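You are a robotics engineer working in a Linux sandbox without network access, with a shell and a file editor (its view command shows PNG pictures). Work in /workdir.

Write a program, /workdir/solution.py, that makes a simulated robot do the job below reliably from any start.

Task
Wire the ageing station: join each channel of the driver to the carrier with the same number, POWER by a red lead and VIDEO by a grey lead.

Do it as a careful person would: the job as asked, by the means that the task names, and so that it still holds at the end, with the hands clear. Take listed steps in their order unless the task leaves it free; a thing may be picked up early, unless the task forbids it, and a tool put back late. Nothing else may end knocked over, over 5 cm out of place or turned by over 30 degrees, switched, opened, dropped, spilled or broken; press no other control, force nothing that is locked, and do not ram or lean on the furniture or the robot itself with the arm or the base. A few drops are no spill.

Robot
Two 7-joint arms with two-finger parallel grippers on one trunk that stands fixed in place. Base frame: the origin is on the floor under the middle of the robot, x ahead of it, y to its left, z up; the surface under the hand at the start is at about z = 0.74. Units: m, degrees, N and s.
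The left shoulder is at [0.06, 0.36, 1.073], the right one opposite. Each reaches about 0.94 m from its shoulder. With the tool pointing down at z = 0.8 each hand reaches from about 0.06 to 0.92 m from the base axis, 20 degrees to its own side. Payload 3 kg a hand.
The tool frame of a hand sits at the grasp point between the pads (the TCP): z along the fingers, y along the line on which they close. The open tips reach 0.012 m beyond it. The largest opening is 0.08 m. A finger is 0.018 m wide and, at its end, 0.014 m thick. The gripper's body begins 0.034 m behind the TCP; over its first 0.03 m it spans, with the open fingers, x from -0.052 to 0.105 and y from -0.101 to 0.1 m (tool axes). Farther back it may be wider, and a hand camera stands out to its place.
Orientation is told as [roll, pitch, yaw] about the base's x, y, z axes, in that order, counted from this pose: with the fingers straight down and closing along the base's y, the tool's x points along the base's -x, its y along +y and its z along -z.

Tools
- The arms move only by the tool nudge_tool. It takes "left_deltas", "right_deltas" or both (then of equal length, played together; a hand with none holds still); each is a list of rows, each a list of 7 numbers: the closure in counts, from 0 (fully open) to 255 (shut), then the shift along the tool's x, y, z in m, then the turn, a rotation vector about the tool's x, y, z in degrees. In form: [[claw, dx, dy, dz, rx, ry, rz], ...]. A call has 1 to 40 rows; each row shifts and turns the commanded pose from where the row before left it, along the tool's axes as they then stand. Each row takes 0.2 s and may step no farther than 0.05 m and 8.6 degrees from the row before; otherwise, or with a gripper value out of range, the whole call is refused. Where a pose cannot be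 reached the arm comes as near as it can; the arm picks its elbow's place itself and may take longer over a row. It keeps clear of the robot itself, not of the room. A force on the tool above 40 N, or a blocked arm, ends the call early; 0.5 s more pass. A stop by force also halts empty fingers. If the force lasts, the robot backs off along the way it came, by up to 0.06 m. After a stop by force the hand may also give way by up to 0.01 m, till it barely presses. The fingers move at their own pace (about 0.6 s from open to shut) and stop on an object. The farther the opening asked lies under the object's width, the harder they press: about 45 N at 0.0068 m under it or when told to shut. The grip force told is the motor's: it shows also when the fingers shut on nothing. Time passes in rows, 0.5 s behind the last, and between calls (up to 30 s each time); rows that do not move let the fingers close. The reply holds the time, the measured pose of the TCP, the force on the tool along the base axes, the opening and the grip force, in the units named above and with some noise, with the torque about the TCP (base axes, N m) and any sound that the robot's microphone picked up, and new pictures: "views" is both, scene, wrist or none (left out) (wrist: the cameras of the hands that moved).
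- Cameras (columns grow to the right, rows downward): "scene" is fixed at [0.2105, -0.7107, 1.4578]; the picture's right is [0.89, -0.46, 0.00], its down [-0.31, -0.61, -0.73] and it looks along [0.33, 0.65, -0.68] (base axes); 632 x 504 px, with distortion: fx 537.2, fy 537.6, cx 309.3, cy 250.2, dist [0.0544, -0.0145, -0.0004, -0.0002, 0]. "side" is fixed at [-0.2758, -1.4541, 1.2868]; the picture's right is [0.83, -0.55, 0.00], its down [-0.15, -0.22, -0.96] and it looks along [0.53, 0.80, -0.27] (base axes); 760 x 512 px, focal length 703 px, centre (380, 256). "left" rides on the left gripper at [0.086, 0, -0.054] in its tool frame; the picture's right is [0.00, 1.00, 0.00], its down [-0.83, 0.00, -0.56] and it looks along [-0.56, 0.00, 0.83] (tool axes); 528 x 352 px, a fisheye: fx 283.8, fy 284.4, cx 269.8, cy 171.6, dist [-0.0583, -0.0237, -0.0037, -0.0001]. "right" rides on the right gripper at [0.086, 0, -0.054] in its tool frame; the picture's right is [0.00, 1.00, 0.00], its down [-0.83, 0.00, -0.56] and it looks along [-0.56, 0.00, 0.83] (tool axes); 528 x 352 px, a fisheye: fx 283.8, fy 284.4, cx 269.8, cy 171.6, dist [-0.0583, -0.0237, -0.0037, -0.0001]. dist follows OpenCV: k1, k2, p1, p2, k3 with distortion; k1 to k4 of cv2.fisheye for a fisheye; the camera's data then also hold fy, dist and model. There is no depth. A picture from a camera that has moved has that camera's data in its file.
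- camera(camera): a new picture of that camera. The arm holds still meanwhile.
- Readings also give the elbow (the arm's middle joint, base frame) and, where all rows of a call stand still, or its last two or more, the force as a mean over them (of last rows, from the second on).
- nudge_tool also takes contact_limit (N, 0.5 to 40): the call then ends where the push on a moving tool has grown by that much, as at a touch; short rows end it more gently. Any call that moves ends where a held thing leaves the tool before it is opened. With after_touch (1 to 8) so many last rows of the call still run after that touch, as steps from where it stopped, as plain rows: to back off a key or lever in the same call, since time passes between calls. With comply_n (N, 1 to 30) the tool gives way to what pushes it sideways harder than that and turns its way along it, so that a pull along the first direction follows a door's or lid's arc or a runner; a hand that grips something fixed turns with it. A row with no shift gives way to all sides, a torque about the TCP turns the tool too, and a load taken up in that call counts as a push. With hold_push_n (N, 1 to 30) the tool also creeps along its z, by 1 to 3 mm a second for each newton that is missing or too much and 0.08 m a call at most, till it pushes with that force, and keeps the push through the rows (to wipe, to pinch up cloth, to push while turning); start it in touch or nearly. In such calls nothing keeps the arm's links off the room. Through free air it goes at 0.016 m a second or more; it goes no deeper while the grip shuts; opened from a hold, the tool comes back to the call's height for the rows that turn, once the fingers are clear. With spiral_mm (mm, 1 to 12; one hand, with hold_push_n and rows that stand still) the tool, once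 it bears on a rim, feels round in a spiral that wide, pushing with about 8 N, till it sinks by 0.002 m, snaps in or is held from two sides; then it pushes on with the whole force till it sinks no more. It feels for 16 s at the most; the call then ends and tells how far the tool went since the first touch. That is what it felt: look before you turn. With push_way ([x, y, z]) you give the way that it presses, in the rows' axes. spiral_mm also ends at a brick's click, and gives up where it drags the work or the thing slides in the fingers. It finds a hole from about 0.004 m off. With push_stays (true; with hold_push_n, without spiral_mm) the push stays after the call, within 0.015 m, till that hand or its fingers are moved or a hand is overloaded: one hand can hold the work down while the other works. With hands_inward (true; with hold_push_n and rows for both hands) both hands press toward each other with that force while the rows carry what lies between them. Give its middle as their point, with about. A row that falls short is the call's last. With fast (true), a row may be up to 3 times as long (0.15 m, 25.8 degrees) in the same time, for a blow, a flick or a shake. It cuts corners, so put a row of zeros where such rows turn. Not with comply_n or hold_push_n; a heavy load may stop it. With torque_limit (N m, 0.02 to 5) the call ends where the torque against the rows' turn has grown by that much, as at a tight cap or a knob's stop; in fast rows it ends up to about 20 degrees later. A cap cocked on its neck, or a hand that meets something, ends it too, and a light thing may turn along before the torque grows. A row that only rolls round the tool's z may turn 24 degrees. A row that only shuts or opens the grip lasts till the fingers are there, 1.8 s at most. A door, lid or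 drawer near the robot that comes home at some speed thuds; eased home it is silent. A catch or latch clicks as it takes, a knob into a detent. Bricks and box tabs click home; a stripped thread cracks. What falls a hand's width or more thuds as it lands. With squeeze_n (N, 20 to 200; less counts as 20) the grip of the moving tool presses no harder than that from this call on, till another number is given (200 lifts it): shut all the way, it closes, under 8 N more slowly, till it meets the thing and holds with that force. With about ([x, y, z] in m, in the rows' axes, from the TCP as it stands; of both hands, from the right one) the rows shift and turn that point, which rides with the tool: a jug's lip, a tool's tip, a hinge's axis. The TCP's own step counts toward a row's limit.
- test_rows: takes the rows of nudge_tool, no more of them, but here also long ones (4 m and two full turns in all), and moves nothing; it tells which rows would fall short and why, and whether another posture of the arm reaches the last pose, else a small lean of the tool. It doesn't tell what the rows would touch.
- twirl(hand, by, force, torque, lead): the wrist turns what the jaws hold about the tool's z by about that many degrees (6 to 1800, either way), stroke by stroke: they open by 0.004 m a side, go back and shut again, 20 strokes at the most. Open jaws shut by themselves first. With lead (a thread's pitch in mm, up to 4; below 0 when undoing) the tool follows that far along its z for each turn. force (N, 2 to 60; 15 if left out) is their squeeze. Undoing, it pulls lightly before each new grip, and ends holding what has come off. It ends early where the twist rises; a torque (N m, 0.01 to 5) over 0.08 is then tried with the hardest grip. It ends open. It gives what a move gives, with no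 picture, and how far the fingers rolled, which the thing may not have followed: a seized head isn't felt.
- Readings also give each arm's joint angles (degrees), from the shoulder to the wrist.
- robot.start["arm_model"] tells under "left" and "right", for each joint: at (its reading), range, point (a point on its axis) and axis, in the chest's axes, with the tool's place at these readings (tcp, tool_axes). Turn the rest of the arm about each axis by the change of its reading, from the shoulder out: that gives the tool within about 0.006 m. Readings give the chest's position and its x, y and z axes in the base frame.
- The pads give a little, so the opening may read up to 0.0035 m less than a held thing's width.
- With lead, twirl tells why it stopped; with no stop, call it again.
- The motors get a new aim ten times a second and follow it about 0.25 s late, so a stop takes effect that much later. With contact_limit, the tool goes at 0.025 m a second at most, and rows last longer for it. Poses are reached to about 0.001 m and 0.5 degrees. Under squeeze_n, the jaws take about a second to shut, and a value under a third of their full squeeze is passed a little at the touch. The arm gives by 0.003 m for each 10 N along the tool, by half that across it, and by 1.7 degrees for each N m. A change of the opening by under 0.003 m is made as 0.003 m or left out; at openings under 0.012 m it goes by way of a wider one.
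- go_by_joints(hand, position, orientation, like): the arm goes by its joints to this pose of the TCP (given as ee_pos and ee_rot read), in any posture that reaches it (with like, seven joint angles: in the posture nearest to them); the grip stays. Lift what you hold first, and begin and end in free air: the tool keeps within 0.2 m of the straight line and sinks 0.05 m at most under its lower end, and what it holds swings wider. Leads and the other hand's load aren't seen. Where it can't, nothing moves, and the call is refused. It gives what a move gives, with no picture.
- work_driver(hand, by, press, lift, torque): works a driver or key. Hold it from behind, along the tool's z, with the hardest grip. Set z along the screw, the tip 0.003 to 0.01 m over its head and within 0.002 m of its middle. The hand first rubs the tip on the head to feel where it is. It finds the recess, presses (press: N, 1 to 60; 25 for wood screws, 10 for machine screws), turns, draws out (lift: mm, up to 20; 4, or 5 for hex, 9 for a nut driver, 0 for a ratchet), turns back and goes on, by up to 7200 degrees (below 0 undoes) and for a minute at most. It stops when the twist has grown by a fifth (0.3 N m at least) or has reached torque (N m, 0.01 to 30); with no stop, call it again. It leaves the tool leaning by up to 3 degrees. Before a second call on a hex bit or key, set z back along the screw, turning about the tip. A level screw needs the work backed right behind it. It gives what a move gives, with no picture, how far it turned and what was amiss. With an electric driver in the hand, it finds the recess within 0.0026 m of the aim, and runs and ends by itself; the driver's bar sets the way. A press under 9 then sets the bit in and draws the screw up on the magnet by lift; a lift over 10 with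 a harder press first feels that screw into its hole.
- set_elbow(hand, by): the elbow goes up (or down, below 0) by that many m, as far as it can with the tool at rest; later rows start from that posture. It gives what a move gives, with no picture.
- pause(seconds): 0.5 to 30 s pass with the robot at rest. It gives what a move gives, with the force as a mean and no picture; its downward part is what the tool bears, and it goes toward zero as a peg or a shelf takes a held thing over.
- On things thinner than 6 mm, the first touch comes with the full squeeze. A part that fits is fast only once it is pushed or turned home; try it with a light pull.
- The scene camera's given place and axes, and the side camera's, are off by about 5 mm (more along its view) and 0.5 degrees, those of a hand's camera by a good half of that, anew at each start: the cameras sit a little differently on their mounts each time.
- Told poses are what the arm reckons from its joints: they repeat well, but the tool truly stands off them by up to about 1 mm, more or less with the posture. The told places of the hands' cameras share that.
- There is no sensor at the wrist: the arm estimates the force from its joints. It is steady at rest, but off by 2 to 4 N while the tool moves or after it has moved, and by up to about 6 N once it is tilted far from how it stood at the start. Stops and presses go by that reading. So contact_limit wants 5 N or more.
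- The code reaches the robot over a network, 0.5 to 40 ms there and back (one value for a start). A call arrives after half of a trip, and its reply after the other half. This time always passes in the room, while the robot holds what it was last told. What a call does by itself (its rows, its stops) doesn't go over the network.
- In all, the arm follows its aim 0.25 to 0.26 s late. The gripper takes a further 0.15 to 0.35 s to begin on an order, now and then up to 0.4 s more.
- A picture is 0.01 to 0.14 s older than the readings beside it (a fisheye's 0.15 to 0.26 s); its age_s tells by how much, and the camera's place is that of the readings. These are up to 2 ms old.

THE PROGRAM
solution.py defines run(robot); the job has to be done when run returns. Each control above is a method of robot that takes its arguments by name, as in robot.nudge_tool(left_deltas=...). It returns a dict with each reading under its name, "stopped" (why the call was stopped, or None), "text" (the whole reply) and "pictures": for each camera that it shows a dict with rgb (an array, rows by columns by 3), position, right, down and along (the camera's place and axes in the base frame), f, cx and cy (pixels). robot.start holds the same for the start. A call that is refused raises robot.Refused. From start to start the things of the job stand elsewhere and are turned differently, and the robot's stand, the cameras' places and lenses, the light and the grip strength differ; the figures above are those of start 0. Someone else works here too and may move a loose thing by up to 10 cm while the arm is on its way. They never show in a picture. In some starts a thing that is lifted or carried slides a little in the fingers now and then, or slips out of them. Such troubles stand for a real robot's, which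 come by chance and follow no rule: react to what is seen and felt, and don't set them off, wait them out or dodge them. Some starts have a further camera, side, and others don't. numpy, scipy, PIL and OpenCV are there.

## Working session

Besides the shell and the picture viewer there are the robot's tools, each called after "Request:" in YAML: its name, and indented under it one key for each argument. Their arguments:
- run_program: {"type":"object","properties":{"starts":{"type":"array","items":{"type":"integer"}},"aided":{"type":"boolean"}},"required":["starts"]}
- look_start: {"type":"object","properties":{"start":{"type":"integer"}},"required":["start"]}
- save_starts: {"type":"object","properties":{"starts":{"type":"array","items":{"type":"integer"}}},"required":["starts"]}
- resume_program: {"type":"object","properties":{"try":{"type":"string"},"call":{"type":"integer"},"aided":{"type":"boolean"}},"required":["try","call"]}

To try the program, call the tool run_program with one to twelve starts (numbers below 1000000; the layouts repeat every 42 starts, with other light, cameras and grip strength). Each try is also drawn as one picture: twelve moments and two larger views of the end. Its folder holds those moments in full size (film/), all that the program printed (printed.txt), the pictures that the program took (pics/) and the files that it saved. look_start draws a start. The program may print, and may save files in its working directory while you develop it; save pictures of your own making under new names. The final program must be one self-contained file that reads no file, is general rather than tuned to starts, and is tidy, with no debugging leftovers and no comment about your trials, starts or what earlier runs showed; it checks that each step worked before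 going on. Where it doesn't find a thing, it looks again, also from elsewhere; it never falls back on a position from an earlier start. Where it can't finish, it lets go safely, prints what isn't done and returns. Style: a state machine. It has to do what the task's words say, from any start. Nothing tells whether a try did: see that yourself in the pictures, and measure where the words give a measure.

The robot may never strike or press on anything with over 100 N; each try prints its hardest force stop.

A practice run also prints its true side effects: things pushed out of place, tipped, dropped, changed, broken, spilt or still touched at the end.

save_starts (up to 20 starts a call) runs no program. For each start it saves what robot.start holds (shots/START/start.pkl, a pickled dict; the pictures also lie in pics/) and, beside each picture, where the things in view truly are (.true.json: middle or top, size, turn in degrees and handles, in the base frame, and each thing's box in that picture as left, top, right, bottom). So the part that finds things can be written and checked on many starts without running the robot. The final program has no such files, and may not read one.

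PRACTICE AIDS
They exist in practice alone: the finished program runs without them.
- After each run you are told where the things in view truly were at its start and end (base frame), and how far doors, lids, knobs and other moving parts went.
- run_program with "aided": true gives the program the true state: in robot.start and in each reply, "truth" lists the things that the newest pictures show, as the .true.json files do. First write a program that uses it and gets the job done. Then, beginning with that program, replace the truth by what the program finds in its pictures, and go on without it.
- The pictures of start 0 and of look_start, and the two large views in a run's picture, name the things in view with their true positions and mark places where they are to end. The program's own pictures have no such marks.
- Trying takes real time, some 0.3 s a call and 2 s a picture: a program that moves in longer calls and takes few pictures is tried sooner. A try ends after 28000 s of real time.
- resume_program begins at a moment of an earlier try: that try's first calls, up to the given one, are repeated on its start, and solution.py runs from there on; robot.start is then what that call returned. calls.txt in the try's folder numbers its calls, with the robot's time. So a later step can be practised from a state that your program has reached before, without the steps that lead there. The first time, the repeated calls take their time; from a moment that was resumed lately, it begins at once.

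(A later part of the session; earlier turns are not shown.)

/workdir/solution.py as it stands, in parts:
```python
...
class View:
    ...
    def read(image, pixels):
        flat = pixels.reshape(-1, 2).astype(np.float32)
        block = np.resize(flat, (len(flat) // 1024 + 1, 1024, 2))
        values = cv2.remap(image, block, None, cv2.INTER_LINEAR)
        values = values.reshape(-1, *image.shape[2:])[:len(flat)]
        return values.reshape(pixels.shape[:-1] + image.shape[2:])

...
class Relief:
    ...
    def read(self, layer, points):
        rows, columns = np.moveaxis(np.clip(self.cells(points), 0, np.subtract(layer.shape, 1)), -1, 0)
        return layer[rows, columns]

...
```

```bash
cd /workdir; cat src/a_model.py src/b_view.py src/c_hand.py src/d_rig.py
```

```text
"""Wire the ageing station: driver channel n to carrier n, POWER in red and VIDEO in grey.

The hand cameras find the row of boxes and are calibrated on its sockets. After that all
geometry is in the rig frame: its origin lies on the bench under the middle of the driver's
front, x runs into the sockets, y to the left and z up. Lengths are in m, angles in degrees.
"""
import collections
import contextlib
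import functools
import itertools
from dataclasses import dataclass, replace

import cv2
import numpy as np
from scipy import ndimage, optimize
from scipy.spatial.transform import Rotation

# ---------------------------------------------------------------- the things of the job

COLOURS = RED, GREY = "red", "grey"
BENCH_HEIGHT = 0.74
SOCKET_HEIGHT = 0.036
BOX_HEIGHT, BOX_DEPTH = 0.054, 0.11
SCREEN_HEIGHT, SCREEN_SETBACK = 0.058, 0.05
DRIVER_HALF_WIDTH, CARRIER_HALF_WIDTH = 0.126, 0.046
CARRIER_Y = (0.302, 0.192, -0.192, -0.302)
CHANNEL_Y = (0.09, 0.03, -0.03, -0.09)

# A plug's frame sits in the middle of its body, with x toward the tip.
BODY_HALF = {RED: np.array([0.014, 0.006, 0.006]), GREY: np.array([0.014, 0.008, 0.006])}
TIP_HALF = {RED: np.array([0.00475, 0.00275, 0.00275]), GREY: np.array([0.006, 0.00625, 0.004])}
BOOT_END = 0.024
SEATED_X = -0.014
CORD_LENGTH, CORD_RADIUS = 0.33, 0.002
CELL = 0.001


@dataclass(frozen=True)
class Socket:
    channel: int
    colour: str
    on_driver: bool

    @property
    def y(self):
        centre, half_gap = (CHANNEL_Y, 0.015) if self.on_driver else (CARRIER_Y, 0.022)
        return centre[self.channel] + (half_gap if self.colour == RED else -half_gap)

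    @property
    def mate(self):
        return Socket(self.channel, self.colour, not self.on_driver)

    def __str__(self):
        box = "driver channel" if self.on_driver else "carrier"
        return f"{box} {self.channel + 1} {'POWER' if self.colour == RED else 'VIDEO'}"


SOCKETS = [Socket(*key) for key in itertools.product(range(4), (RED, GREY), (True, False))]
LINKS = [socket for socket in SOCKETS if socket.on_driver]
BOXES = ([((0, -DRIVER_HALF_WIDTH, 0), (BOX_DEPTH, DRIVER_HALF_WIDTH, BOX_HEIGHT))]
         + [((setback, y - CARRIER_HALF_WIDTH, 0), (BOX_DEPTH, y + CARRIER_HALF_WIDTH, top))
            for y in CARRIER_Y
            for setback, top in ((0, BOX_HEIGHT), (SCREEN_SETBACK, SCREEN_HEIGHT))])

# ---------------------------------------------------------------- the robot

FULL_OPENING = 0.08
FINGER_REACH, FINGER_HALF_WIDTH, FINGER_THICKNESS = 0.012, 0.009, 0.014
CAMERA_IN_TOOL = np.array([0.086, 0.0, -0.054])
CAMERA_LEAN = 34.0
CAMERA_BOX = (0.075, -0.016, -0.07), (0.1, 0.016, -0.047)
WRIST_BEHIND_TCP, WRIST_REACH = 0.207, 0.785
WRIST_TURN, UPPER_ARM_ROLL = (-195, 130), 40
FINGERS_DOWN = np.diag([-1.0, 1.0, -1.0, 1.0])


def gripper_boxes(opening):
    """The two pads, the fingers above them, the palm and the camera, in the tool frame."""
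    boxes = []
    for half, inner, outer, top, bottom in ((FINGER_HALF_WIDTH, 0, FINGER_THICKNESS, -0.005, FINGER_REACH),
                                            (0.0105, 0.003, 0.021, -0.015, -0.005),
                                            (0.0105, 0.003, 0.027, -0.034, -0.013)):
        for side in (1, -1):
            low, high = sorted(side * (opening / 2 + np.array([inner, outer])))
            boxes.append(((-half, low, top), (half, high, bottom)))
    return boxes + [((-0.016, -0.101, -0.06), (0.016, 0.101, -0.034)),
                    ((-0.022, -0.101, -0.06), (0.022, 0.101, -0.042)),
                    ((-0.052, -0.03, -0.07), (-0.028, 0.03, -0.043))]


# ---------------------------------------------------------------- geometry

def pose(position=(0, 0, 0), yaw=0.0, pitch=0.0, roll=0.0):
    matrix = np.eye(4)
    matrix[:3, :3] = Rotation.from_euler("xyz", [roll, pitch, yaw], degrees=True).as_matrix()
    matrix[:3, 3] = position
    return matrix


def tool_pose(position=(0, 0, 0), yaw=0.0, pitch=0.0, roll=0.0):
    return pose(position, yaw, pitch, roll) @ FINGERS_DOWN


def angles(matrix):
    """Yaw, pitch and roll of a pose."""
    return Rotation.from_matrix(matrix[:3, :3]).as_euler("xyz", degrees=True)[::-1]


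def shifted(matrix, by):
    moved = matrix.copy()
    moved[:3, 3] += by
    return moved


def at_height(matrix, z):
    return shifted(matrix, (0, 0, z - matrix[2, 3]))


def apply(matrix, points):
    return np.asarray(points) @ matrix[:3, :3].T + matrix[:3, 3]


def separation(a, b):
    """Distance and angle between two poses."""
    turn = Rotation.from_matrix(a[:3, :3].T @ b[:3, :3]).magnitude()
    return np.linalg.norm(a[:3, 3] - b[:3, 3]), np.degrees(turn)


def span(low, high, step):
    return np.linspace(low, high, round((high - low) / step) + 1)


def grid(*axes):
    """All points with a coordinate from each axis; axes of one value are dropped."""
    return np.squeeze(np.stack(np.meshgrid(*axes, indexing="ij", copy=False), -1))


def corners(low, high):
    return np.array(list(itertools.product(*zip(low, high))), float)


def ramp(value, zero, one):
    return np.clip((value - zero) / (one - zero), 0, 1)


# ---------------------------------------------------------------- pictures

@functools.lru_cache(maxsize=4)
def fisheye_rays(shape, fx, fy, cx, cy, dist):
    """The unit ray of each pixel, in the camera's axes."""
    rows, columns = np.indices(shape)
    x, y = (columns - cx) / fx, (rows - cy) / fy
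    radius = np.hypot(x, y) + 1e-9
    table = np.linspace(0, 1.3, 400)
    angle = np.interp(radius, table * np.polyval([*dist[::-1], 1], table ** 2), table)
    scale = np.sin(angle) / radius
    return np.stack([x * scale, y * scale, np.cos(angle)], -1).astype(np.float32)


def disc(radius):
    return cv2.getStructuringElement(cv2.MORPH_ELLIPSE, (2 * radius + 1, 2 * radius + 1))


class View:
    """A hand camera's picture, with the camera's pose in the rig frame."""

    FIELD = 0.95

    def __init__(self, picture, hand):
        self.rgb = picture["rgb"].astype(np.float32)
        self.focal = np.array([picture["f"], picture["fy"]])
        self.centre = np.array([picture["cx"], picture["cy"]])
        self.dist = tuple(picture["dist"])
        self.told = np.eye(4)
        axes = np.transpose([picture["right"], picture["down"], picture["along"]])
        self.told[:3, :3] = Rotation.from_matrix(axes).as_matrix()
        self.told[:3, 3] = picture["position"]
        self.opening = hand.opening
        self.tool = hand.pose
        self.place(hand.frame, hand.mount)

    def place(self, frame, mount):
        self.pose = np.linalg.inv(frame) @ self.told @ mount
        self.position = self.pose[:3, 3]

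    def project(self, points):
        """Column and row of each point; far outside the picture if the lens doesn't see it."""
        local = (np.asarray(points) - self.position) @ self.pose[:3, :3]
        radius = np.hypot(local[..., 0], local[..., 1]) + 1e-9
        angle = np.arctan2(radius, local[..., 2])
        scale = angle * np.polyval([*self.dist[::-1], 1], angle ** 2) / radius
        pixels = local[..., :2] * scale[..., None] * self.focal + self.centre
        return np.where(angle[..., None] < self.FIELD, pixels, -1e3)

    @staticmethod
    def read(image, pixels):
        flat = pixels.reshape(-1, 2).astype(np.float32)
        block = np.resize(flat, (len(flat) // 1024 + 1, 1024, 2))
        values = cv2.remap(image, block, None, cv2.INTER_LINEAR)
        values = values.reshape(-1, *image.shape[2:])[:len(flat)]
        return values.reshape(pixels.shape[:-1] + image.shape[2:])

    def sample(self, image, points):
        return self.read(image, self.project(points))

    def shows(self, points):
        pixels = self.project(points)
        return np.all((pixels >= 0) & (pixels <= np.subtract(self.rgb.shape[1::-1], 1)))

    def rays(self):
        local = fisheye_rays(self.rgb.shape[:2], *self.focal, *self.centre, self.dist)
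        return local @ self.pose[:3, :3].T.astype(np.float32)

    def covered_by(self, boxes, frame=np.eye(4), margin=0.002):
        """The pixels that look at any of these boxes, each given by two corners in a frame."""
        slopes = 1 / (np.moveaxis(self.rays @ np.float32(frame[:3, :3]), -1, 0).copy() + 1e-7)
        origin = apply(np.linalg.inv(frame), self.position)
        covered = False
        for low, high in boxes:
            first = np.float32(low - origin - margin)[:, None, None] * slopes
            second = np.float32(high - origin + margin)[:, None, None] * slopes
            enter, leave = np.minimum(first, second).max(0), np.maximum(first, second).min(0)
            covered = covered | ((enter < leave) & (leave > 0))
        return covered

    def warmth(self):
        """About -0.45 on the green bench, 0 on grey and 0.45 on red."""
        smooth = cv2.GaussianBlur(self.rgb, (0, 0), 0.5)
        return (smooth[..., 0] - smooth[..., 1]) / (smooth[..., 0] + smooth[..., 1] + 2)

    def layers(self):
        """How surely each pixel shows a red lead, a grey lead and the bare bench, and whether it
        tells at all: the boxes, the gripper and the floor beyond the bench don't."""
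        hidden = (self.covered_by(BOXES) | self.covered_by(gripper_boxes(self.opening), self.tool)
                  | (self.rays @ self.pose[:3, 2] < np.cos(self.FIELD)))
        red, solid = ramp(self.warmth, 0.05, 0.3), ramp(self.warmth, -0.27, -0.08)
        floor = cv2.morphologyEx(np.uint8((solid > 0.5) | hidden), cv2.MORPH_OPEN, disc(24))
        telling = ~hidden & ~cv2.dilate(floor & ~hidden, disc(2)).astype(bool)
        bench_light = np.median(self.rgb[telling & (solid < 0.5), 0])
        solid = solid * ramp(self.rgb[..., 0], bench_light, 2 * bench_light)
        grey = np.minimum(solid, 1 - cv2.dilate(red, disc(2)))
        return np.float32(np.dstack([red, grey, 1 - solid, telling]) * telling[..., None])

    def soft_layers(self):
        return cv2.GaussianBlur(self.layers, (0, 0), 1.0)


# ---------------------------------------------------------------- the hands

class Hand:
    """One arm. It takes and tells poses in the rig frame, as its own camera has measured it."""

    def __init__(self, robot, name):
        self.robot, self.name = robot, name
        self.side = 1 if name == "left" else -1
        self.forget_rig()
        self.note(robot.start)
        self.base_aim, self.first_posture = self.base_pose, self.posture
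        self.claw = self.counts(self.opening)
        chest = np.array(robot.start["chest position"])
        self.shoulder = chest + robot.start["arm_model"][name]["point"][1]
        self.home = tool_pose(self.shoulder + (0.36, 0.16 * self.side, -0.02))

    def forget_rig(self):
        self.frame = pose((0, 0, BENCH_HEIGHT))
        self.mount = np.eye(4)
        self.carrier_offsets = np.zeros((4, 3))

    @staticmethod
    def counts(opening):
        return int(np.clip(round(255 * (1 - opening / FULL_OPENING)), 0, 255))

    def note(self, reply):
        roll, pitch, yaw = reply[f"{self.name}_ee_rot"]
        self.base_pose = tool_pose(reply[f"{self.name}_ee_pos"], yaw, pitch, roll)
        self.force = np.array(reply[f"{self.name}_wrist_force"]) @ self.frame[:3, :3]
        self.opening = reply[f"{self.name}_gripper_width"]
        self.posture = list(reply[f"{self.name}_joint angles"])
        self.snapped = "snap" in reply["text"]

    @property
    def pose(self):
        return np.linalg.inv(self.frame) @ self.base_pose

    @property
    def aim(self):
        return np.linalg.inv(self.frame) @ self.base_aim

    @property
    def is_shut(self):
        return self.claw == self.counts(0)

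    def socket_position(self, socket):
        offset = 0 if socket.on_driver else self.carrier_offsets[socket.channel]
        return np.array([0, socket.y, SOCKET_HEIGHT]) + offset

    def spare_reach(self, tool):
        """How much farther the arm could stretch at this pose of the tool."""
        wrist = apply(self.frame @ tool, (0, 0, -WRIST_BEHIND_TCP))
        return WRIST_REACH - np.linalg.norm(wrist - self.shoulder)

    def reaches(self, tool):
        """Whether the arm is long enough for this pose of the tool, and its wrist turns that far."""
        goal = self.frame @ tool @ FINGERS_DOWN
        x, y, _ = goal[:3, 3] - self.shoulder
        turn = self.side * (angles(goal)[0] - np.degrees(np.arctan2(y, x)))
        return self.spare_reach(tool) > 0 and WRIST_TURN[0] < turn < WRIST_TURN[1]

    def move(self, *waypoints, step=0.04, turn=8.0, opening=None, rest=0, **options):
        """Go through the waypoints in straight lines. Tells whether nothing stopped the hand."""
        if opening is not None:
            self.claw = self.counts(opening)
        path = [self.base_aim]
        for waypoint in waypoints:
            start, goal = path[-1], self.frame @ waypoint
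            distance, angle = separation(start, goal)
            count = int(np.ceil(max(distance / step, angle / turn, 1e-6) - 1e-9))
            spin = Rotation.from_matrix(start[:3, :3].T @ goal[:3, :3]).as_rotvec()
            for share in np.arange(1, count + 1) / count:
                between = shifted(start, share * (goal - start)[:3, 3])
                between[:3, :3] = start[:3, :3] @ Rotation.from_rotvec(share * spin).as_matrix()
                path.append(between)
        path += path[-1:] * rest
        return all(self.play(path[i:i + 41], options) for i in range(0, len(path) - 1, 40))

    def play(self, path, options):
        rows = []
        for before, after in zip(path, path[1:]):
            delta = np.linalg.inv(before) @ after
            spin = Rotation.from_matrix(delta[:3, :3]).as_rotvec(degrees=True)
            rows.append([self.claw, *map(float, delta[:3, 3]), *map(float, spin)])
        reply = self.robot.nudge_tool(**{f"{self.name}_deltas": rows}, **options)
        self.note(reply)
        fell_short = reply["stopped"] or "out of reach" in reply["text"]
        self.base_aim = self.base_pose if fell_short else path[-1]
        return not reply["stopped"]

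    def trim(self):
        """Count the next move from where the hand is, so that it makes up for the arm's error."""
        self.base_aim = self.base_pose

    def relax(self):
        """Stop pressing on whatever the hand bears on."""
        self.move(self.pose, rest=1)

    def travel(self, *waypoints, tolerance=0.003, **options):
        """Move through free air and make sure that the hand has arrived."""
        for _ in range(3):
            if not self.move(*waypoints, **options):
                return False
            distance, angle = separation(self.pose, waypoints[-1])
            if distance < tolerance and angle < 1.5:
                return True
            self.trim()
            waypoints = waypoints[-1:]
        return False

    def fly(self, goal, **options):
        """Go to a pose by a way that stays above the boxes and the leads."""
        height = max(0.11, min(self.aim[2, 3], goal[2, 3]))
        way = [at_height(end, height) for end in (self.aim, goal) if end[2, 3] < height]
        return self.travel(*way, goal, **options)

    def park(self):
        if separation(self.base_pose, self.home)[0] > 0.01:
            self.fly(np.linalg.inv(self.frame) @ self.home, tolerance=0.01)

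    def unwind(self):
        """A hand that keeps going round the same way winds its arm up toward the ends of its joints.
        Before it comes to that, take the first posture again, high above the bench."""
        if abs(self.posture[2]) > UPPER_ARM_ROLL:
            self.park()
            with contextlib.suppress(self.robot.Refused):
                self.note(self.robot.go_by_joints(hand=self.name, position=self.home[:3, 3].tolist(),
                                                  orientation=[0, 0, 0], like=self.first_posture))
                self.trim()

    def look(self):
        """A picture, once the arm has been still for longer than the picture is old."""
        self.note(self.robot.pause(seconds=0.6))
        return View(self.robot.camera(camera=self.name)["pictures"][self.name], self)

    def look_at(self, target, distance, tilt, lead=0.0, yaw=0.0, roll=0.0):
        """Look at a point along a line tilted from the vertical, with the camera's axis a further
        `lead` ahead. Where the arm is too short for that, the line is tilted more."""
        for tilt in np.arange(tilt, 66, 3.0):
            sight = pose(yaw=yaw, pitch=-tilt)[:3, 2]
            goal = tool_pose(target + distance * sight, yaw, CAMERA_LEAN - tilt - lead, roll)
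            goal = goal @ pose(-CAMERA_IN_TOOL)
            if self.spare_reach(goal) > 0:
                self.fly(goal, opening=FULL_OPENING)
                return self.look()
        return None


# ---------------------------------------------------------------- finding the boxes

def top_pattern(x, y):
    """Where the tops of the boxes are red (POWER labels) and where they are blue."""
    red, blue = np.zeros(x.shape, bool), np.zeros(x.shape, bool)
    for socket in SOCKETS:
        if socket.colour == RED:
            red |= (abs(x - 0.009) < 0.005) & (abs(y - socket.y) < 0.014)
    for centre in CHANNEL_Y:
        blue |= (abs(x - 0.032) < 0.014) & (abs(y - centre) < 0.027) & (abs(y - centre) > 0.006)
    for centre in CARRIER_Y:
        top = (abs(x - 0.026) < 0.026) & (abs(y - centre) < CARRIER_HALF_WIDTH)
        blue |= top & ~((abs(x - 0.032) < 0.014) & (abs(y - centre) < 0.02)) & ~red
    return np.dstack([red, 0.6 * blue]).astype(np.float32)


def locate_rig(views):
    """The rig's pose in the frame of these views, and how well its pattern fits (up to 1)."""
    cell = 0.002
    xs, ys = np.arange(0.4, 1.05, cell), np.arange(-0.75, 0.75, cell)
    points = grid(xs, ys, [BOX_HEIGHT])
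    total, weight = 0, 1e-6
    for view in views:
        smooth = cv2.GaussianBlur(view.rgb, (0, 0), 0.8)
        blueness = smooth[..., 2] / (smooth[..., 1] + 4)
        layers = np.dstack([ramp(view.warmth, 0.06, 0.25), 0.6 * ramp(blueness, 1.05, 1.2),
                            np.ones_like(blueness)])
        nearness = np.linalg.norm(points - view.position, axis=-1, keepdims=True) ** -4
        seen = view.sample(layers, points) * nearness
        total, weight = total + seen[..., :2], weight + seen[..., 2:]
    top = (total / weight).astype(np.float32)
    offsets = grid(np.arange(-45, 46) * cell, np.arange(-190, 191) * cell, [0])
    best = (0, None)
    for yaw in np.arange(-8, 8.1, 0.5):
        local = apply(pose(yaw=-yaw), offsets)
        pattern = cv2.GaussianBlur(top_pattern(local[..., 0], local[..., 1]), (0, 0), 1)
        fit = cv2.matchTemplate(top, pattern, cv2.TM_CCOEFF_NORMED)
        _, score, _, (column, row) = cv2.minMaxLoc(fit)
        if score > best[0]:
            best = (score, pose((xs[row + 45], ys[column + 190], 0), yaw))
    return best[1], best[0]


HOLE_CELL = 0.0002


@functools.lru_cache(maxsize=2)
def hole_pattern(colour):
    reach = 32 if colour == RED else 46
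    z, y = np.mgrid[-34:35, -reach:reach + 1] * HOLE_CELL
    hole = np.hypot(y, z) < 0.0035 if colour == RED else (abs(y) < 0.007) & (abs(z) < 0.0048)
    return cv2.GaussianBlur(1 - hole.astype(np.float32), (0, 0), 1.5)


def find_hole(view, colour, expected, search):
    """Where the socket's dark opening shows on the plane of the front, or None."""
    pattern = hole_pattern(colour)
    margin = round(search / HOLE_CELL)
    up, across = ((np.arange(n + 2 * margin) - n // 2 - margin) * HOLE_CELL for n in pattern.shape)
    points = expected + grid([0], across, up).swapaxes(0, 1)
    sight = expected - view.position
    if sight[0] < 0.55 * np.linalg.norm(sight) or not view.shows(points):
        return None
    fit = cv2.matchTemplate(view.sample(view.rgb, points).mean(-1), pattern, cv2.TM_CCOEFF_NORMED)
    row, column = np.unravel_index(fit.argmax(), fit.shape)
    if fit.max() < 0.72 or not (0 < row < 2 * margin and 0 < column < 2 * margin):
        return None
    peak = [index - margin + (a - c) / (2 * (a - 2 * b + c) - 1e-9) for index, (a, b, c) in
            ((column, fit[row, column - 1:column + 2]), (row, fit[row - 1:row + 2, column]))]
    return expected + np.array([0, *peak]) * HOLE_CELL


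def calibrate(hand, views):
    """Fit the camera's mount, the rig frame and the carriers' places to the sockets in the views.
    Tells how many sockets agree with the fit."""
    first_frame = hand.frame
    spread = np.array([0.003] * 3 + [0.3] * 3 + [0.01] * 3 + [2.0] + [0.0015] * 8)

    def adopt(values):
        values = values * spread
        hand.mount = pose(values[:3], *values[3:6])
        hand.frame = first_frame @ pose(values[6:9], values[9])
        hand.carrier_offsets[:, :2] = values[10:].reshape(4, 2)
        for view in views:
            view.place(hand.frame, hand.mount)

    def errors(values):
        adopt(values)
        misses = [view.project(hand.socket_position(socket)) - pixel for view, socket, pixel in seen]
        return np.concatenate([*misses, 0.4 * values])

    values = np.zeros(len(spread))
    for search in (0.014, 0.004):
        adopt(values)
        holes = [(view, socket, find_hole(view, socket.colour, hand.socket_position(socket), search))
                 for view in views for socket in SOCKETS]
        seen = [(view, socket, view.project(hole)) for view, socket, hole in holes if hole is not None]
        values = optimize.least_squares(errors, values, loss="soft_l1", f_scale=0.7).x
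    misses = errors(values)[:2 * len(seen)].reshape(-1, 2)
    return int((np.linalg.norm(misses, axis=1) < 1.5).sum())
```

```bash
cd /workdir; cat src/e_survey.py src/f_cord.py; cat src/z_dev.py; cat tmp/ends.py
```

```text
# ---------------------------------------------------------------- finding plugs and cords

SEEMS_HIGHER = {RED: 0.0008, GREY: 0.0017}
GOOD_MATCH = 0.35


def miss_distance(origins, rays, centre, half):
    """How far each ray passes from a box; below 0 where it goes through. Coordinates come first."""
    one, two = [1, 2, 0], [2, 0, 1]
    offset = origins - np.reshape(centre, (3, 1))
    moment = offset[one] * rays[two] - offset[two] * rays[one]
    width = abs(rays[one]) * half[two, None] + abs(rays[two]) * half[one, None]
    return ((abs(moment) - width) / np.sqrt(1.0001 - rays ** 2)).max(0)


@dataclass(eq=False)
class Plug:
    colour: str
    pose: np.ndarray
    match: float = 0.0
    trust: float = 2.0
    socket: Socket = None
    cord: tuple = None

    @classmethod
    def seated_in(cls, socket):
        return cls(socket.colour, pose((SEATED_X, socket.y, SOCKET_HEIGHT)), socket=socket)

    def settled(self):
        """The same plug, flat on the bench if it is seen to be nearly so. The shade under a plug
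        makes it seem a little higher than it is."""
        _, pitch, _ = angles(self.pose)
        height = BODY_HALF[self.colour][2]
        z = self.position[2] - SEEMS_HIGHER[self.colour]
        flat = z < height + 0.002 and abs(pitch + 1.5) < 5
        place = (*self.position[:2], height if flat else z)
        return Plug(self.colour, pose(place, self.heading, 0 if flat else pitch + 1.5), self.match)

    @property
    def position(self):
        return self.pose[:3, 3]

    @property
    def heading(self):
        return np.degrees(np.arctan2(self.pose[1, 0], self.pose[0, 0]))

    @property
    def top(self):
        return apply(self.pose, corners(-BODY_HALF[self.colour], BODY_HALF[self.colour]))[:, 2].max()

    @property
    def parts(self):
        """Middle and half size of the body, the boot, the root of the cord and the tip."""
        body, tip = BODY_HALF[self.colour], TIP_HALF[self.colour]
        return [((0, 0, 0), body), ((-0.019, 0, 0), np.array([0.005, 0.003, 0.003])),
                ((-0.028, 0, 0), np.array([0.004, 0.0017, 0.0017])), ((body[0] + tip[0], 0, 0), tip)]

    def is_among(self, plugs, tolerance=0.007):
        return any(plug.colour == self.colour and np.linalg.norm(plug.position - self.position) < tolerance
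                   for plug in plugs)

    def overlaps(self, other):
        along, across, _ = abs(apply(np.linalg.inv(self.pose), other.position))
        return other.colour == self.colour and along < 0.022 and across < 0.009

    def misses(self, origins, rays):
        """For each part, how far each ray passes from it."""
        axes = self.pose[:3, :3].T
        local = axes @ np.atleast_2d(origins - self.position).T, axes @ rays.T
        return np.array([miss_distance(*local, *part) for part in self.parts])

    def pixels(self, view, margin):
        """The flat indices of the pixels that look at the plug or within a margin of it."""
        rays, sight = view.rays.reshape(-1, 3), self.position - view.position
        near = np.flatnonzero(rays @ np.float32(sight) > np.sqrt(max(sight @ sight - 0.038 ** 2, 0)))
        return near[self.misses(view.position, rays[near]).min(0) < margin]


@functools.lru_cache(maxsize=None)
def body_pattern(colour, heading):
    """Weights that sum to 1 over a plug's body and to -0.6 over a ring around it."""
    steps = np.arange(-22, 23) * CELL
    local = abs(apply(pose(yaw=-heading), grid(steps, steps, [0]))[..., :2])
    outside = (local - BODY_HALF[colour][:2]).max(-1)
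    body, ring = ramp(outside, 0.0005, -0.0005), ramp(abs(outside - 0.003), 0.0025, 0.0015)
    return np.float32(body / body.sum() - 0.6 * ring / ring.sum())


def occupancy(views, points, explained=()):
    """How surely each point lies in something red, and in something grey: two views must show that
    colour there and none the bench. What is explained by the given plugs counts only a little. High
    up, where little can hide a thing, the other colour counts against it."""
    pictures = [np.dstack([view.layers[..., :3], view.layers[..., 1::-1]]) for view in views]
    for (view, picture), plug in itertools.product(zip(views, pictures), explained):
        picture.reshape(-1, 5)[plug.pixels(view, 0.002), COLOURS.index(plug.colour)] *= 0.3

    def judge(batch):
        shown, room = np.zeros((len(batch), 2)), np.ones((len(batch), 1))
        height = ramp(batch[:, 2:], 0.012, 0.02)
        for view, picture in zip(views, pictures):
            left = np.flatnonzero(room > 0.01)
            if len(left):
                sample = view.sample(picture, batch[left])
                shown[left] += sample[:, :2] - 0.4 * sample[:, 3:] * height[left]
                room[left] = np.minimum(room[left], 1 - sample[:, 2:3])
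        return np.float32(np.clip(np.minimum(shown - 1, room), 0, 1))

    batches = np.array_split(points.reshape(-1, 3), points.size // 100000 + 1)
    return np.concatenate([judge(batch) for batch in batches]).reshape(*points.shape[:-1], 2)


def fit_plug(views, guess, others=()):
    """The plug whose outline best explains all the views, starting from a guess."""
    own = COLOURS.index(guess.colour)
    rows = []
    for view in views:
        near = guess.pixels(view, 0.006)
        layers, rays = view.layers.reshape(-1, 4)[near], view.rays.reshape(-1, 3)[near]
        other = cv2.dilate(view.layers[..., 1 - own], disc(2)).ravel()[near]
        pixel = np.linalg.norm(guess.position - view.position) / view.focal[0]
        table = np.column_stack([np.tile([*view.position, pixel], (len(near), 1)), rays, layers[:, own]])
        usable = (layers[:, 3] > 0) & (other < 0.4)
        for plug in others:
            usable &= (plug.misses(view.position, rays).min(0) > 0.001) | (layers[:, own] < 0.5)
        rows.append(table[usable])
    table = np.vstack(rows)
    origins, pixel, rays, seen = table[:, :3], table[:, 3], table[:, 4:7], table[:, 7]
    spread = np.array([0.004, 0.004, 0.003, 10, 6, 5, 0.3])

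    def outline(values):
        *shift, yaw, pitch, roll, swell = values * spread
        plug = Plug(guess.colour, guess.pose @ pose(shift, yaw, pitch, roll))
        cover = ramp(plug.misses(origins, rays) / pixel - swell, 1.2, -1.2)
        plastic, metal = cover[:3].max(0), cover[3] * (guess.colour == GREY)
        return plug, np.clip(seen, np.maximum(plastic, metal / 2), np.maximum(plastic, metal)), cover[0]

    def errors(values):
        return np.append(outline(values)[1] - seen, values)

    plug, model, body = outline(optimize.least_squares(errors, 0 * spread, max_nfev=12, ftol=1e-3).x)
    lacking, extra = np.maximum(model - seen, 0).sum(), np.maximum(seen - model, 0).sum()
    plug.match = (body.sum() - 2 * lacking - 0.3 * extra) / (body.sum() + 20)
    plug.match -= 0.06 * trace_cord(views, plug, 0.03, 30)[1][0]
    return plug


def fit_any_way(views, guess, others):
    """The best fit either way round. If none is good, the plug may hang on its cord or lean on one."""
    fits = []
    for pitch, rise in ((0, 0), (30, 0.004), (-30, 0.004)):
        starts = [shifted(guess.pose @ pose(yaw=flip, pitch=pitch), (0, 0, rise)) for flip in (0, 180)]
        fits += [fit_plug(views, Plug(guess.colour, start), others) for start in starts]
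        if max(fit.match for fit in fits) > GOOD_MATCH:
            break
    return max(fits, key=lambda fit: fit.match)


def shares(views, plug):
    """The shares of the plug's outline in which the views show its own colour and the bench."""
    *colours, bench, telling = sum(view.layers.reshape(-1, 4)[plug.pixels(view, 0)].sum(0)
                                   for view in views)
    return colours[COLOURS.index(plug.colour)] / (telling + 1), bench / (telling + 1)


def guess_plugs(colour, solid, points):
    """Rough poses of the plugs in a grid of occupancy. Each round erases what it has found, so that
    the next one sees the plugs that touch those."""
    columns = np.minimum(solid[..., :-2], solid[..., 2:])
    footprint = columns.max(-1)
    headings = np.arange(0, 180, 10)
    guesses = []
    for _ in range(3):
        fits = np.array([cv2.filter2D(footprint, -1, body_pattern(colour, heading))
                         for heading in headings])
        best = fits.max(0)
        for row, column in np.argwhere((best > 0.45) & (best == cv2.dilate(best, disc(20)))):
            if footprint[row, column] < 0.3:
                continue
            filled = columns[row, column]
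            place = points[row, column, 1 + np.argmax(filled >= 0.8 * filled.max())]
            guesses.append(Plug(colour, pose(place, headings[fits[:, row, column].argmax()])))
            local = apply(np.linalg.inv(guesses[-1].pose), points[:, :, 0])
            footprint[np.all(abs(local[..., :2]) < BODY_HALF[colour][:2] + (0.006, 0.001), -1)] = 0
    return guesses


def find_plugs(views, low, high, expected=()):
    """The loose plugs between two values of y. Those that are expected are also found half hidden."""
    axes = (-0.32, 0.14, CELL), (low - 0.03, high + 0.03, CELL), (0.003, 0.025, 0.003)
    points = grid(*(np.float32(np.arange(*axis)) for axis in axes))
    solid = occupancy(views, points)
    plugs = [plug for plug in expected if low < plug.position[1] < high and shares(views, plug)[1] < 0.28]
    plugs += [guess for index, colour in enumerate(COLOURS)
              for guess in guess_plugs(colour, solid[..., index], points)
              if not any(plug.overlaps(guess) for plug in plugs)]
    for index, guess in enumerate(plugs):
        plugs[index] = fit_any_way(views, guess, neighbours(guess, plugs))
    for _ in range(2):
        plugs = [plug for plug in plugs if plug.match > 0.25]
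        for index, plug in enumerate(plugs):
            if neighbours(plug, plugs):
                plugs[index] = fit_plug(views, plug, neighbours(plug, plugs))
    return [plug for plug in plugs if plug.match > GOOD_MATCH and low < plug.position[1] < high]


def track_plugs(views, low, high, known, seated):
    """The loose plugs after a new look at those between two values of y. If there seem to be more
    than the job has, the most doubtful ones are left out."""
    found = find_plugs(views, low, high, known)
    for plug in found:
        plug.cord = trace_cord(views, plug)
        plug.trust = plug.match + shares(views, plug)[0] + 0.4 * plug.is_among(known, 0.01)

    def is_unchecked(plug):
        outside = max(low - plug.position[1], plug.position[1] - high)
        return outside > 0.08 or outside > -0.03 and shares(views, plug)[1] < 0.5

    unseen = [plug for plug in known if is_unchecked(plug) and not plug.is_among(found, 0.02)]
    ranked = sorted(found + unseen, key=lambda plug: -plug.trust)
    vacant = collections.Counter(socket.colour for socket in SOCKETS if socket not in seated)
    return [plug for colour in COLOURS
            for plug in [plug for plug in ranked if plug.colour == colour][:vacant[colour]]]


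def follow_plug(view, plug):
    """Where a plug that may have slid a little on the bench lies now, from one close view, or None."""
    fits = [fit_plug([view], Plug(plug.colour, plug.pose @ pose((0, aside, 0))))
            for aside in span(-0.018, 0.018, 0.006)]
    best = max(fits, key=lambda fit: fit.match)
    if best.match <= 0.2:
        return None
    sight = best.position - view.position
    place = best.position + sight * (plug.position[2] - best.position[2]) / sight[2]
    return Plug(plug.colour, pose(place, best.heading, *angles(plug.pose)[1:]))


def gap_at(views, socket):
    """How far the plug in this socket seems to stand out, or None if the socket is empty."""
    near = sorted(views, key=lambda view: abs(view.position[1] - socket.y))[:5]
    plug = fit_plug(near, Plug.seated_in(socket))
    off_axis = np.linalg.norm(plug.position[1:] - (socket.y, SOCKET_HEIGHT + SEEMS_HIGHER[GREY]))
    return SEATED_X - plug.position[0] if plug.match > -0.8 and off_axis < 0.006 else None


def neighbours(plug, plugs):
    return [other for other in plugs if other is not plug and other.colour == plug.colour
            and np.linalg.norm(other.position - plug.position) < 0.038]


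CORD_STEP = 0.005


def cord_misfit(views, colour, points):
    """0 where all views put a cord of this colour, 1 where one of them denies it."""
    samples = [view.sample(view.soft_layers, points) for view in views]
    red, grey, bench, telling = np.moveaxis(samples, -1, 0)
    own = (red if colour == RED else grey).sum(0)
    doubt = 0.45 * ramp(own, 2, 0) + 0.55 * ramp(own - 0.4 * telling.sum(0), 0, -1)
    return np.maximum(bench.max(0), doubt)


def trace_cord(views, plug, length=CORD_LENGTH / 2, beam=400):
    """The likeliest courses of a plug's cord: their points and their costs, from the best on."""
    turns = np.radians(grid([-22, -13, -6, 0, 6, 13, 22], [-9, 0, 9]).reshape(-1, 2))
    paths = apply(plug.pose, [[(-BOOT_END, 0, 0)]])
    courses = np.array([[np.radians(plug.heading + 180), np.arcsin(-plug.pose[2, 0])]])
    costs = np.zeros(1)
    for _ in range(round(length / CORD_STEP)):
        parents = np.repeat(np.arange(len(costs)), len(turns))
        courses = (courses[:, None] + turns).reshape(-1, 2)
        costs = (costs[:, None] + (turns ** 2) @ (2.0, 4.0)).ravel()
        yaw, climb = courses.T
        way = np.column_stack([np.cos(yaw) * np.cos(climb), np.sin(yaw) * np.cos(climb), np.sin(climb)])
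        ends = paths[parents, -1] + CORD_STEP * way
        landed = ends[:, 2] < CORD_RADIUS
        ends[landed, 2], courses[landed, 1] = CORD_RADIUS, 0
        costs += cord_misfit(views, plug.colour, ends) + 3 * ends[:, 2]
        order = np.argsort(costs)
        cells = np.round(np.column_stack([ends / (0.003, 0.003, 0.004), courses / (0.17, 0.3)]))
        kept = order[np.sort(np.unique(cells[order] @ 300.0 ** np.arange(5), return_index=True)[1])[:beam]]
        paths = np.concatenate([paths[parents[kept]], ends[kept, None]], axis=1)
        courses, costs = courses[kept], costs[kept]
    return paths, costs


def join_cost(first, second):
    """How badly two traced halves make one cord; near 0 if they do."""
    (paths_a, costs_a), (paths_b, costs_b) = first, second
    ways_a, ways_b = ((paths[:, -1] - paths[:, -2]) / CORD_STEP for paths in (paths_a, paths_b))
    gap = paths_b[None, :, -1] - paths_a[:, None, -1]
    along = np.sum(gap * ways_a[:, None], -1)
    across = np.linalg.norm(gap - along[..., None] * ways_a[:, None], axis=-1)
    bend = np.linalg.norm(ways_a[:, None] + ways_b, axis=-1)
    detour = (costs_a - costs_a[0])[:, None] + costs_b - costs_b[0]
    return np.min(detour + across / 0.004 + abs(along) / 0.008 + 2 * bend)


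def pair_up(ends, cost):
    """The cheapest way to join these ends two by two: its cost, and the pairs."""
    if len(ends) < 2:
        return 15.0 * len(ends), []
    first, *rest = ends
    total, pairs = pair_up(rest, cost)
    best = total + 15.0, pairs
    for other in rest:
        if cost(first, other) < 30:
            total, pairs = pair_up([end for end in rest if end is not other], cost)
            if total + cost(first, other) < best[0]:
                best = total + cost(first, other), [(first, other), *pairs]
    return best


import json, time, pickle
def _plain(o):
    if isinstance(o, dict): return {k: _plain(v) for k, v in o.items() if k != 'rgb'}
    if isinstance(o, (list, tuple)): return [_plain(v) for v in o]
    if isinstance(o, np.ndarray): return o.tolist()
    if isinstance(o, np.generic): return o.item()
    return o
NOTES = []
def note(*a): NOTES.append(' '.join(map(str, a)))
def pl(p): return '%s(%d,%d,%.1f y%d p%d r%d m%.2f)' % (p.colour[0], *(p.position * 1000), *angles(p.pose), p.match)
def ps(m): return '(%.1f,%.1f,%.1f y%.1f p%.1f r%.1f)' % (*(m[:3, 3] * 1000), *angles(m))
def sk(s): return ('D' if s.on_driver else 'C') + str(s.channel + 1) + s.colour[0]
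class Recorder:
    def __init__(self, robot):
        self._r = robot; self.start = robot.start; self.Refused = robot.Refused
        if 'arm_model' not in self.start: print('NO ARM MODEL', list(self.start))
        self.log = [('start', {}, _plain(robot.start))]; self.time = 0
    def __getattr__(self, name):
        def call(**k):
            o = getattr(self._r, name)(**k)
            self.log.append((name, _plain(k), {a: b for a, b in _plain(o).items() if a != 'text'} | {'text': o['text'] if 'spiral_mm' in k else ' '.join(l for l in o['text'].split('\n') if 'heard' in l)}))
            self.time = o.get('time', self.time)
            if o.get('stopped'): note('     STOP', len(self.log) - 1, o['stopped'])
            if 'heard' in o['text'] and 'snap' not in o['text']: note('     HEARD', len(self.log) - 1, self.log[-1][2]['text'])
            return o
        return call
HOOK = CAL = None
def LOOK(w): pass
_follow = follow_plug
def follow_plug(view, plug):
    found = _follow(view, plug); note('     FOLLOW', len(REC[0].log) - 1, pl(plug), '->', found and pl(found)); return found
REC = []

def run(robot):
    np.set_printoptions(precision=4, suppress=True, linewidth=200)
    rec = Recorder(robot); REC.append(rec)
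    w = Wiring(rec); state = w.locate; counts = {}
    if CAL:
        for h in w.hands: h.frame, h.mount, h.carrier_offsets = map(np.array, CAL[h.name])
        state = w.overview; json.dump(CAL, open('cal.json', 'w'))
    try:
        while state:
            n0, t0, name = len(rec.log), time.process_time(), state.__name__
            if HOOK:
                state = HOOK(w, name, n0) or state; name = state.__name__
            counts[name] = counts.get(name, 0) + 1
            state = state()
            if name == 'pick' and state == w.carry or name == 'line_up': LOOK(w)
            h = w.hand; info = ''
            if name in ('overview', 'survey'): info = '%d+%d ' % (len(w.loose), len(w.seated)) + ' '.join(pl(p) for p in sorted(w.loose, key=lambda p: -p.position[1]) if name == 'overview' or abs(p.position[1] - w.surveyed) < 0.2) + ' proud ' * bool(w.proud) + ' '.join('%s %.1f' % (sk(k), v * 1000) for k, v in w.proud.items())
            if name == 'choose' and state in (w.survey, w.approach): info = '%s %s -> %s' % (h.name, pl(w.plug), sk(w.socket))
            if name in ('approach', 'pull_free'): info = pl(w.plug) + (' grasp %s o%.0f c%.1f s%.0f' % (ps(w.grasp.tool @ FINGERS_DOWN), w.grasp.opening * 1000, w.grasp.cost, (w.grasp.entry - w.grasp.tool)[1, 3] * 1000) if w.grasp else ' no grasp')
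            if name == 'pull_free' and w.grasp: info += ' shift %s' % (w.shift[:2] * 1000).round()
            if name in ('pick', 'tow'): info += ' w%.1f' % (h.opening * 1000)
            if name == 'pick': info += ' held %s' % ps(FINGERS_DOWN @ w.held) if state == w.carry else ' FAILED at %s' % ps(h.pose @ FINGERS_DOWN)
            if name == 'turn_round': info += ' at %s w%.1f' % (ps(h.pose @ FINGERS_DOWN), h.opening * 1000)
            if name in ('push', 'feel', 'line_up', 'bed_in', 'press_home'):
                R = [r for r in rec.log[n0:] if r[0] == 'nudge_tool']; R = [r for r in R if h.name + '_deltas' in r[1]]; x1 = R[-1][2][h.name + '_ee_pos'][0]
                info = ' '.join('%.1f:%.0f' % ((w.depth - w.rim + r[2][h.name + '_ee_pos'][0] - x1) * 1000, -r[2][h.name + '_wrist_force'][0]) for r in R) + ' off %s' % ((h.pose - w.tool_for(0))[1:3, 3] * 1000).round(1) + ' SNAP' * h.snapped
            note('%d-%d t%.0f cpu%.0f %s: %s' % (n0, len(rec.log) - 1, rec.time, time.process_time() - t0, name, info))
    finally:
        print('seated', len(w.seated), {k: v for k, v in counts.items() if k not in ('locate', 'calibrate', 'choose', 'release', 'finish', 'survey', 'approach', 'rise', 'line_up', 'push', 'bed_in', 'report')})
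        if not hasattr(type(robot), 'replay'):
            json.dump(rec.log, open('log.json', 'w'))
            open('notes.txt', 'w').write('\n'.join(NOTES) + '\n')
"""ends.py run ...: the two middle look-down pictures of the last overview of each try (works without a log)."""
import sys,glob,json,cv2,numpy as np
rows=[]
for d in sorted(sum((glob.glob('/workdir/runs/%s_start*'%r) if '_' not in r else ['/workdir/runs/'+r] for r in sys.argv[1:]),[]),key=lambda d:int(d.split('start')[1])):
    fs=sorted(glob.glob(d+'/pics/*.png'),key=lambda f:int(f.split('/')[-1].split('_')[0]))[-10:]
    ims=[]
    for side in ('right','left'):
        own=[f for f in fs if side in f]
        a=[cv2.imread(f) for f in own[:2]]
        ims.append(a[1][30:270,120:528] if side=='right' else a[1][30:270,0:408])
    im=np.hstack(ims); im=np.clip(im*1.25,0,255).astype(np.uint8)
    cv2.putText(im,d.split('start')[1],(4,20),0,0.7,(0,255,255),2); rows.append(im)
if len(rows)%2: rows.append(rows[0]*0)
cv2.imwrite('/workdir/tmp/m.png',np.vstack([np.hstack(rows[i:i+2]) for i in range(0,len(rows),2)]))
```

```bash
cd /workdir; cat src/[a-y]_*.py > solution.py; python3 -m pyflakes solution.py 2>&1 | head; python3 -c "import ast;ast.parse(open('solution.py').read());print('ok')"; wc solution.py; grep -n "open(\|json\|pickle" solution.py; python3 -c "
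import random
random.seed(20261228); s=[random.randrange(300,1000000) for _ in range(10)]; print(s,[x%42 for x in s])"; df -h /workdir | tail -1; du -sh runs
```

```text
python3.13: No module named pyflakes
ok
 1719  9396 80602 solution.py
[431191, 397534, 542990, 647672, 95205, 680215, 513085, 525281, 506549, 436239] [19, 4, 14, 32, 33, 25, 13, 29, 29, 27]
/dev/vda        252G  4.9G   77G   6% /
3.1G	runs
```

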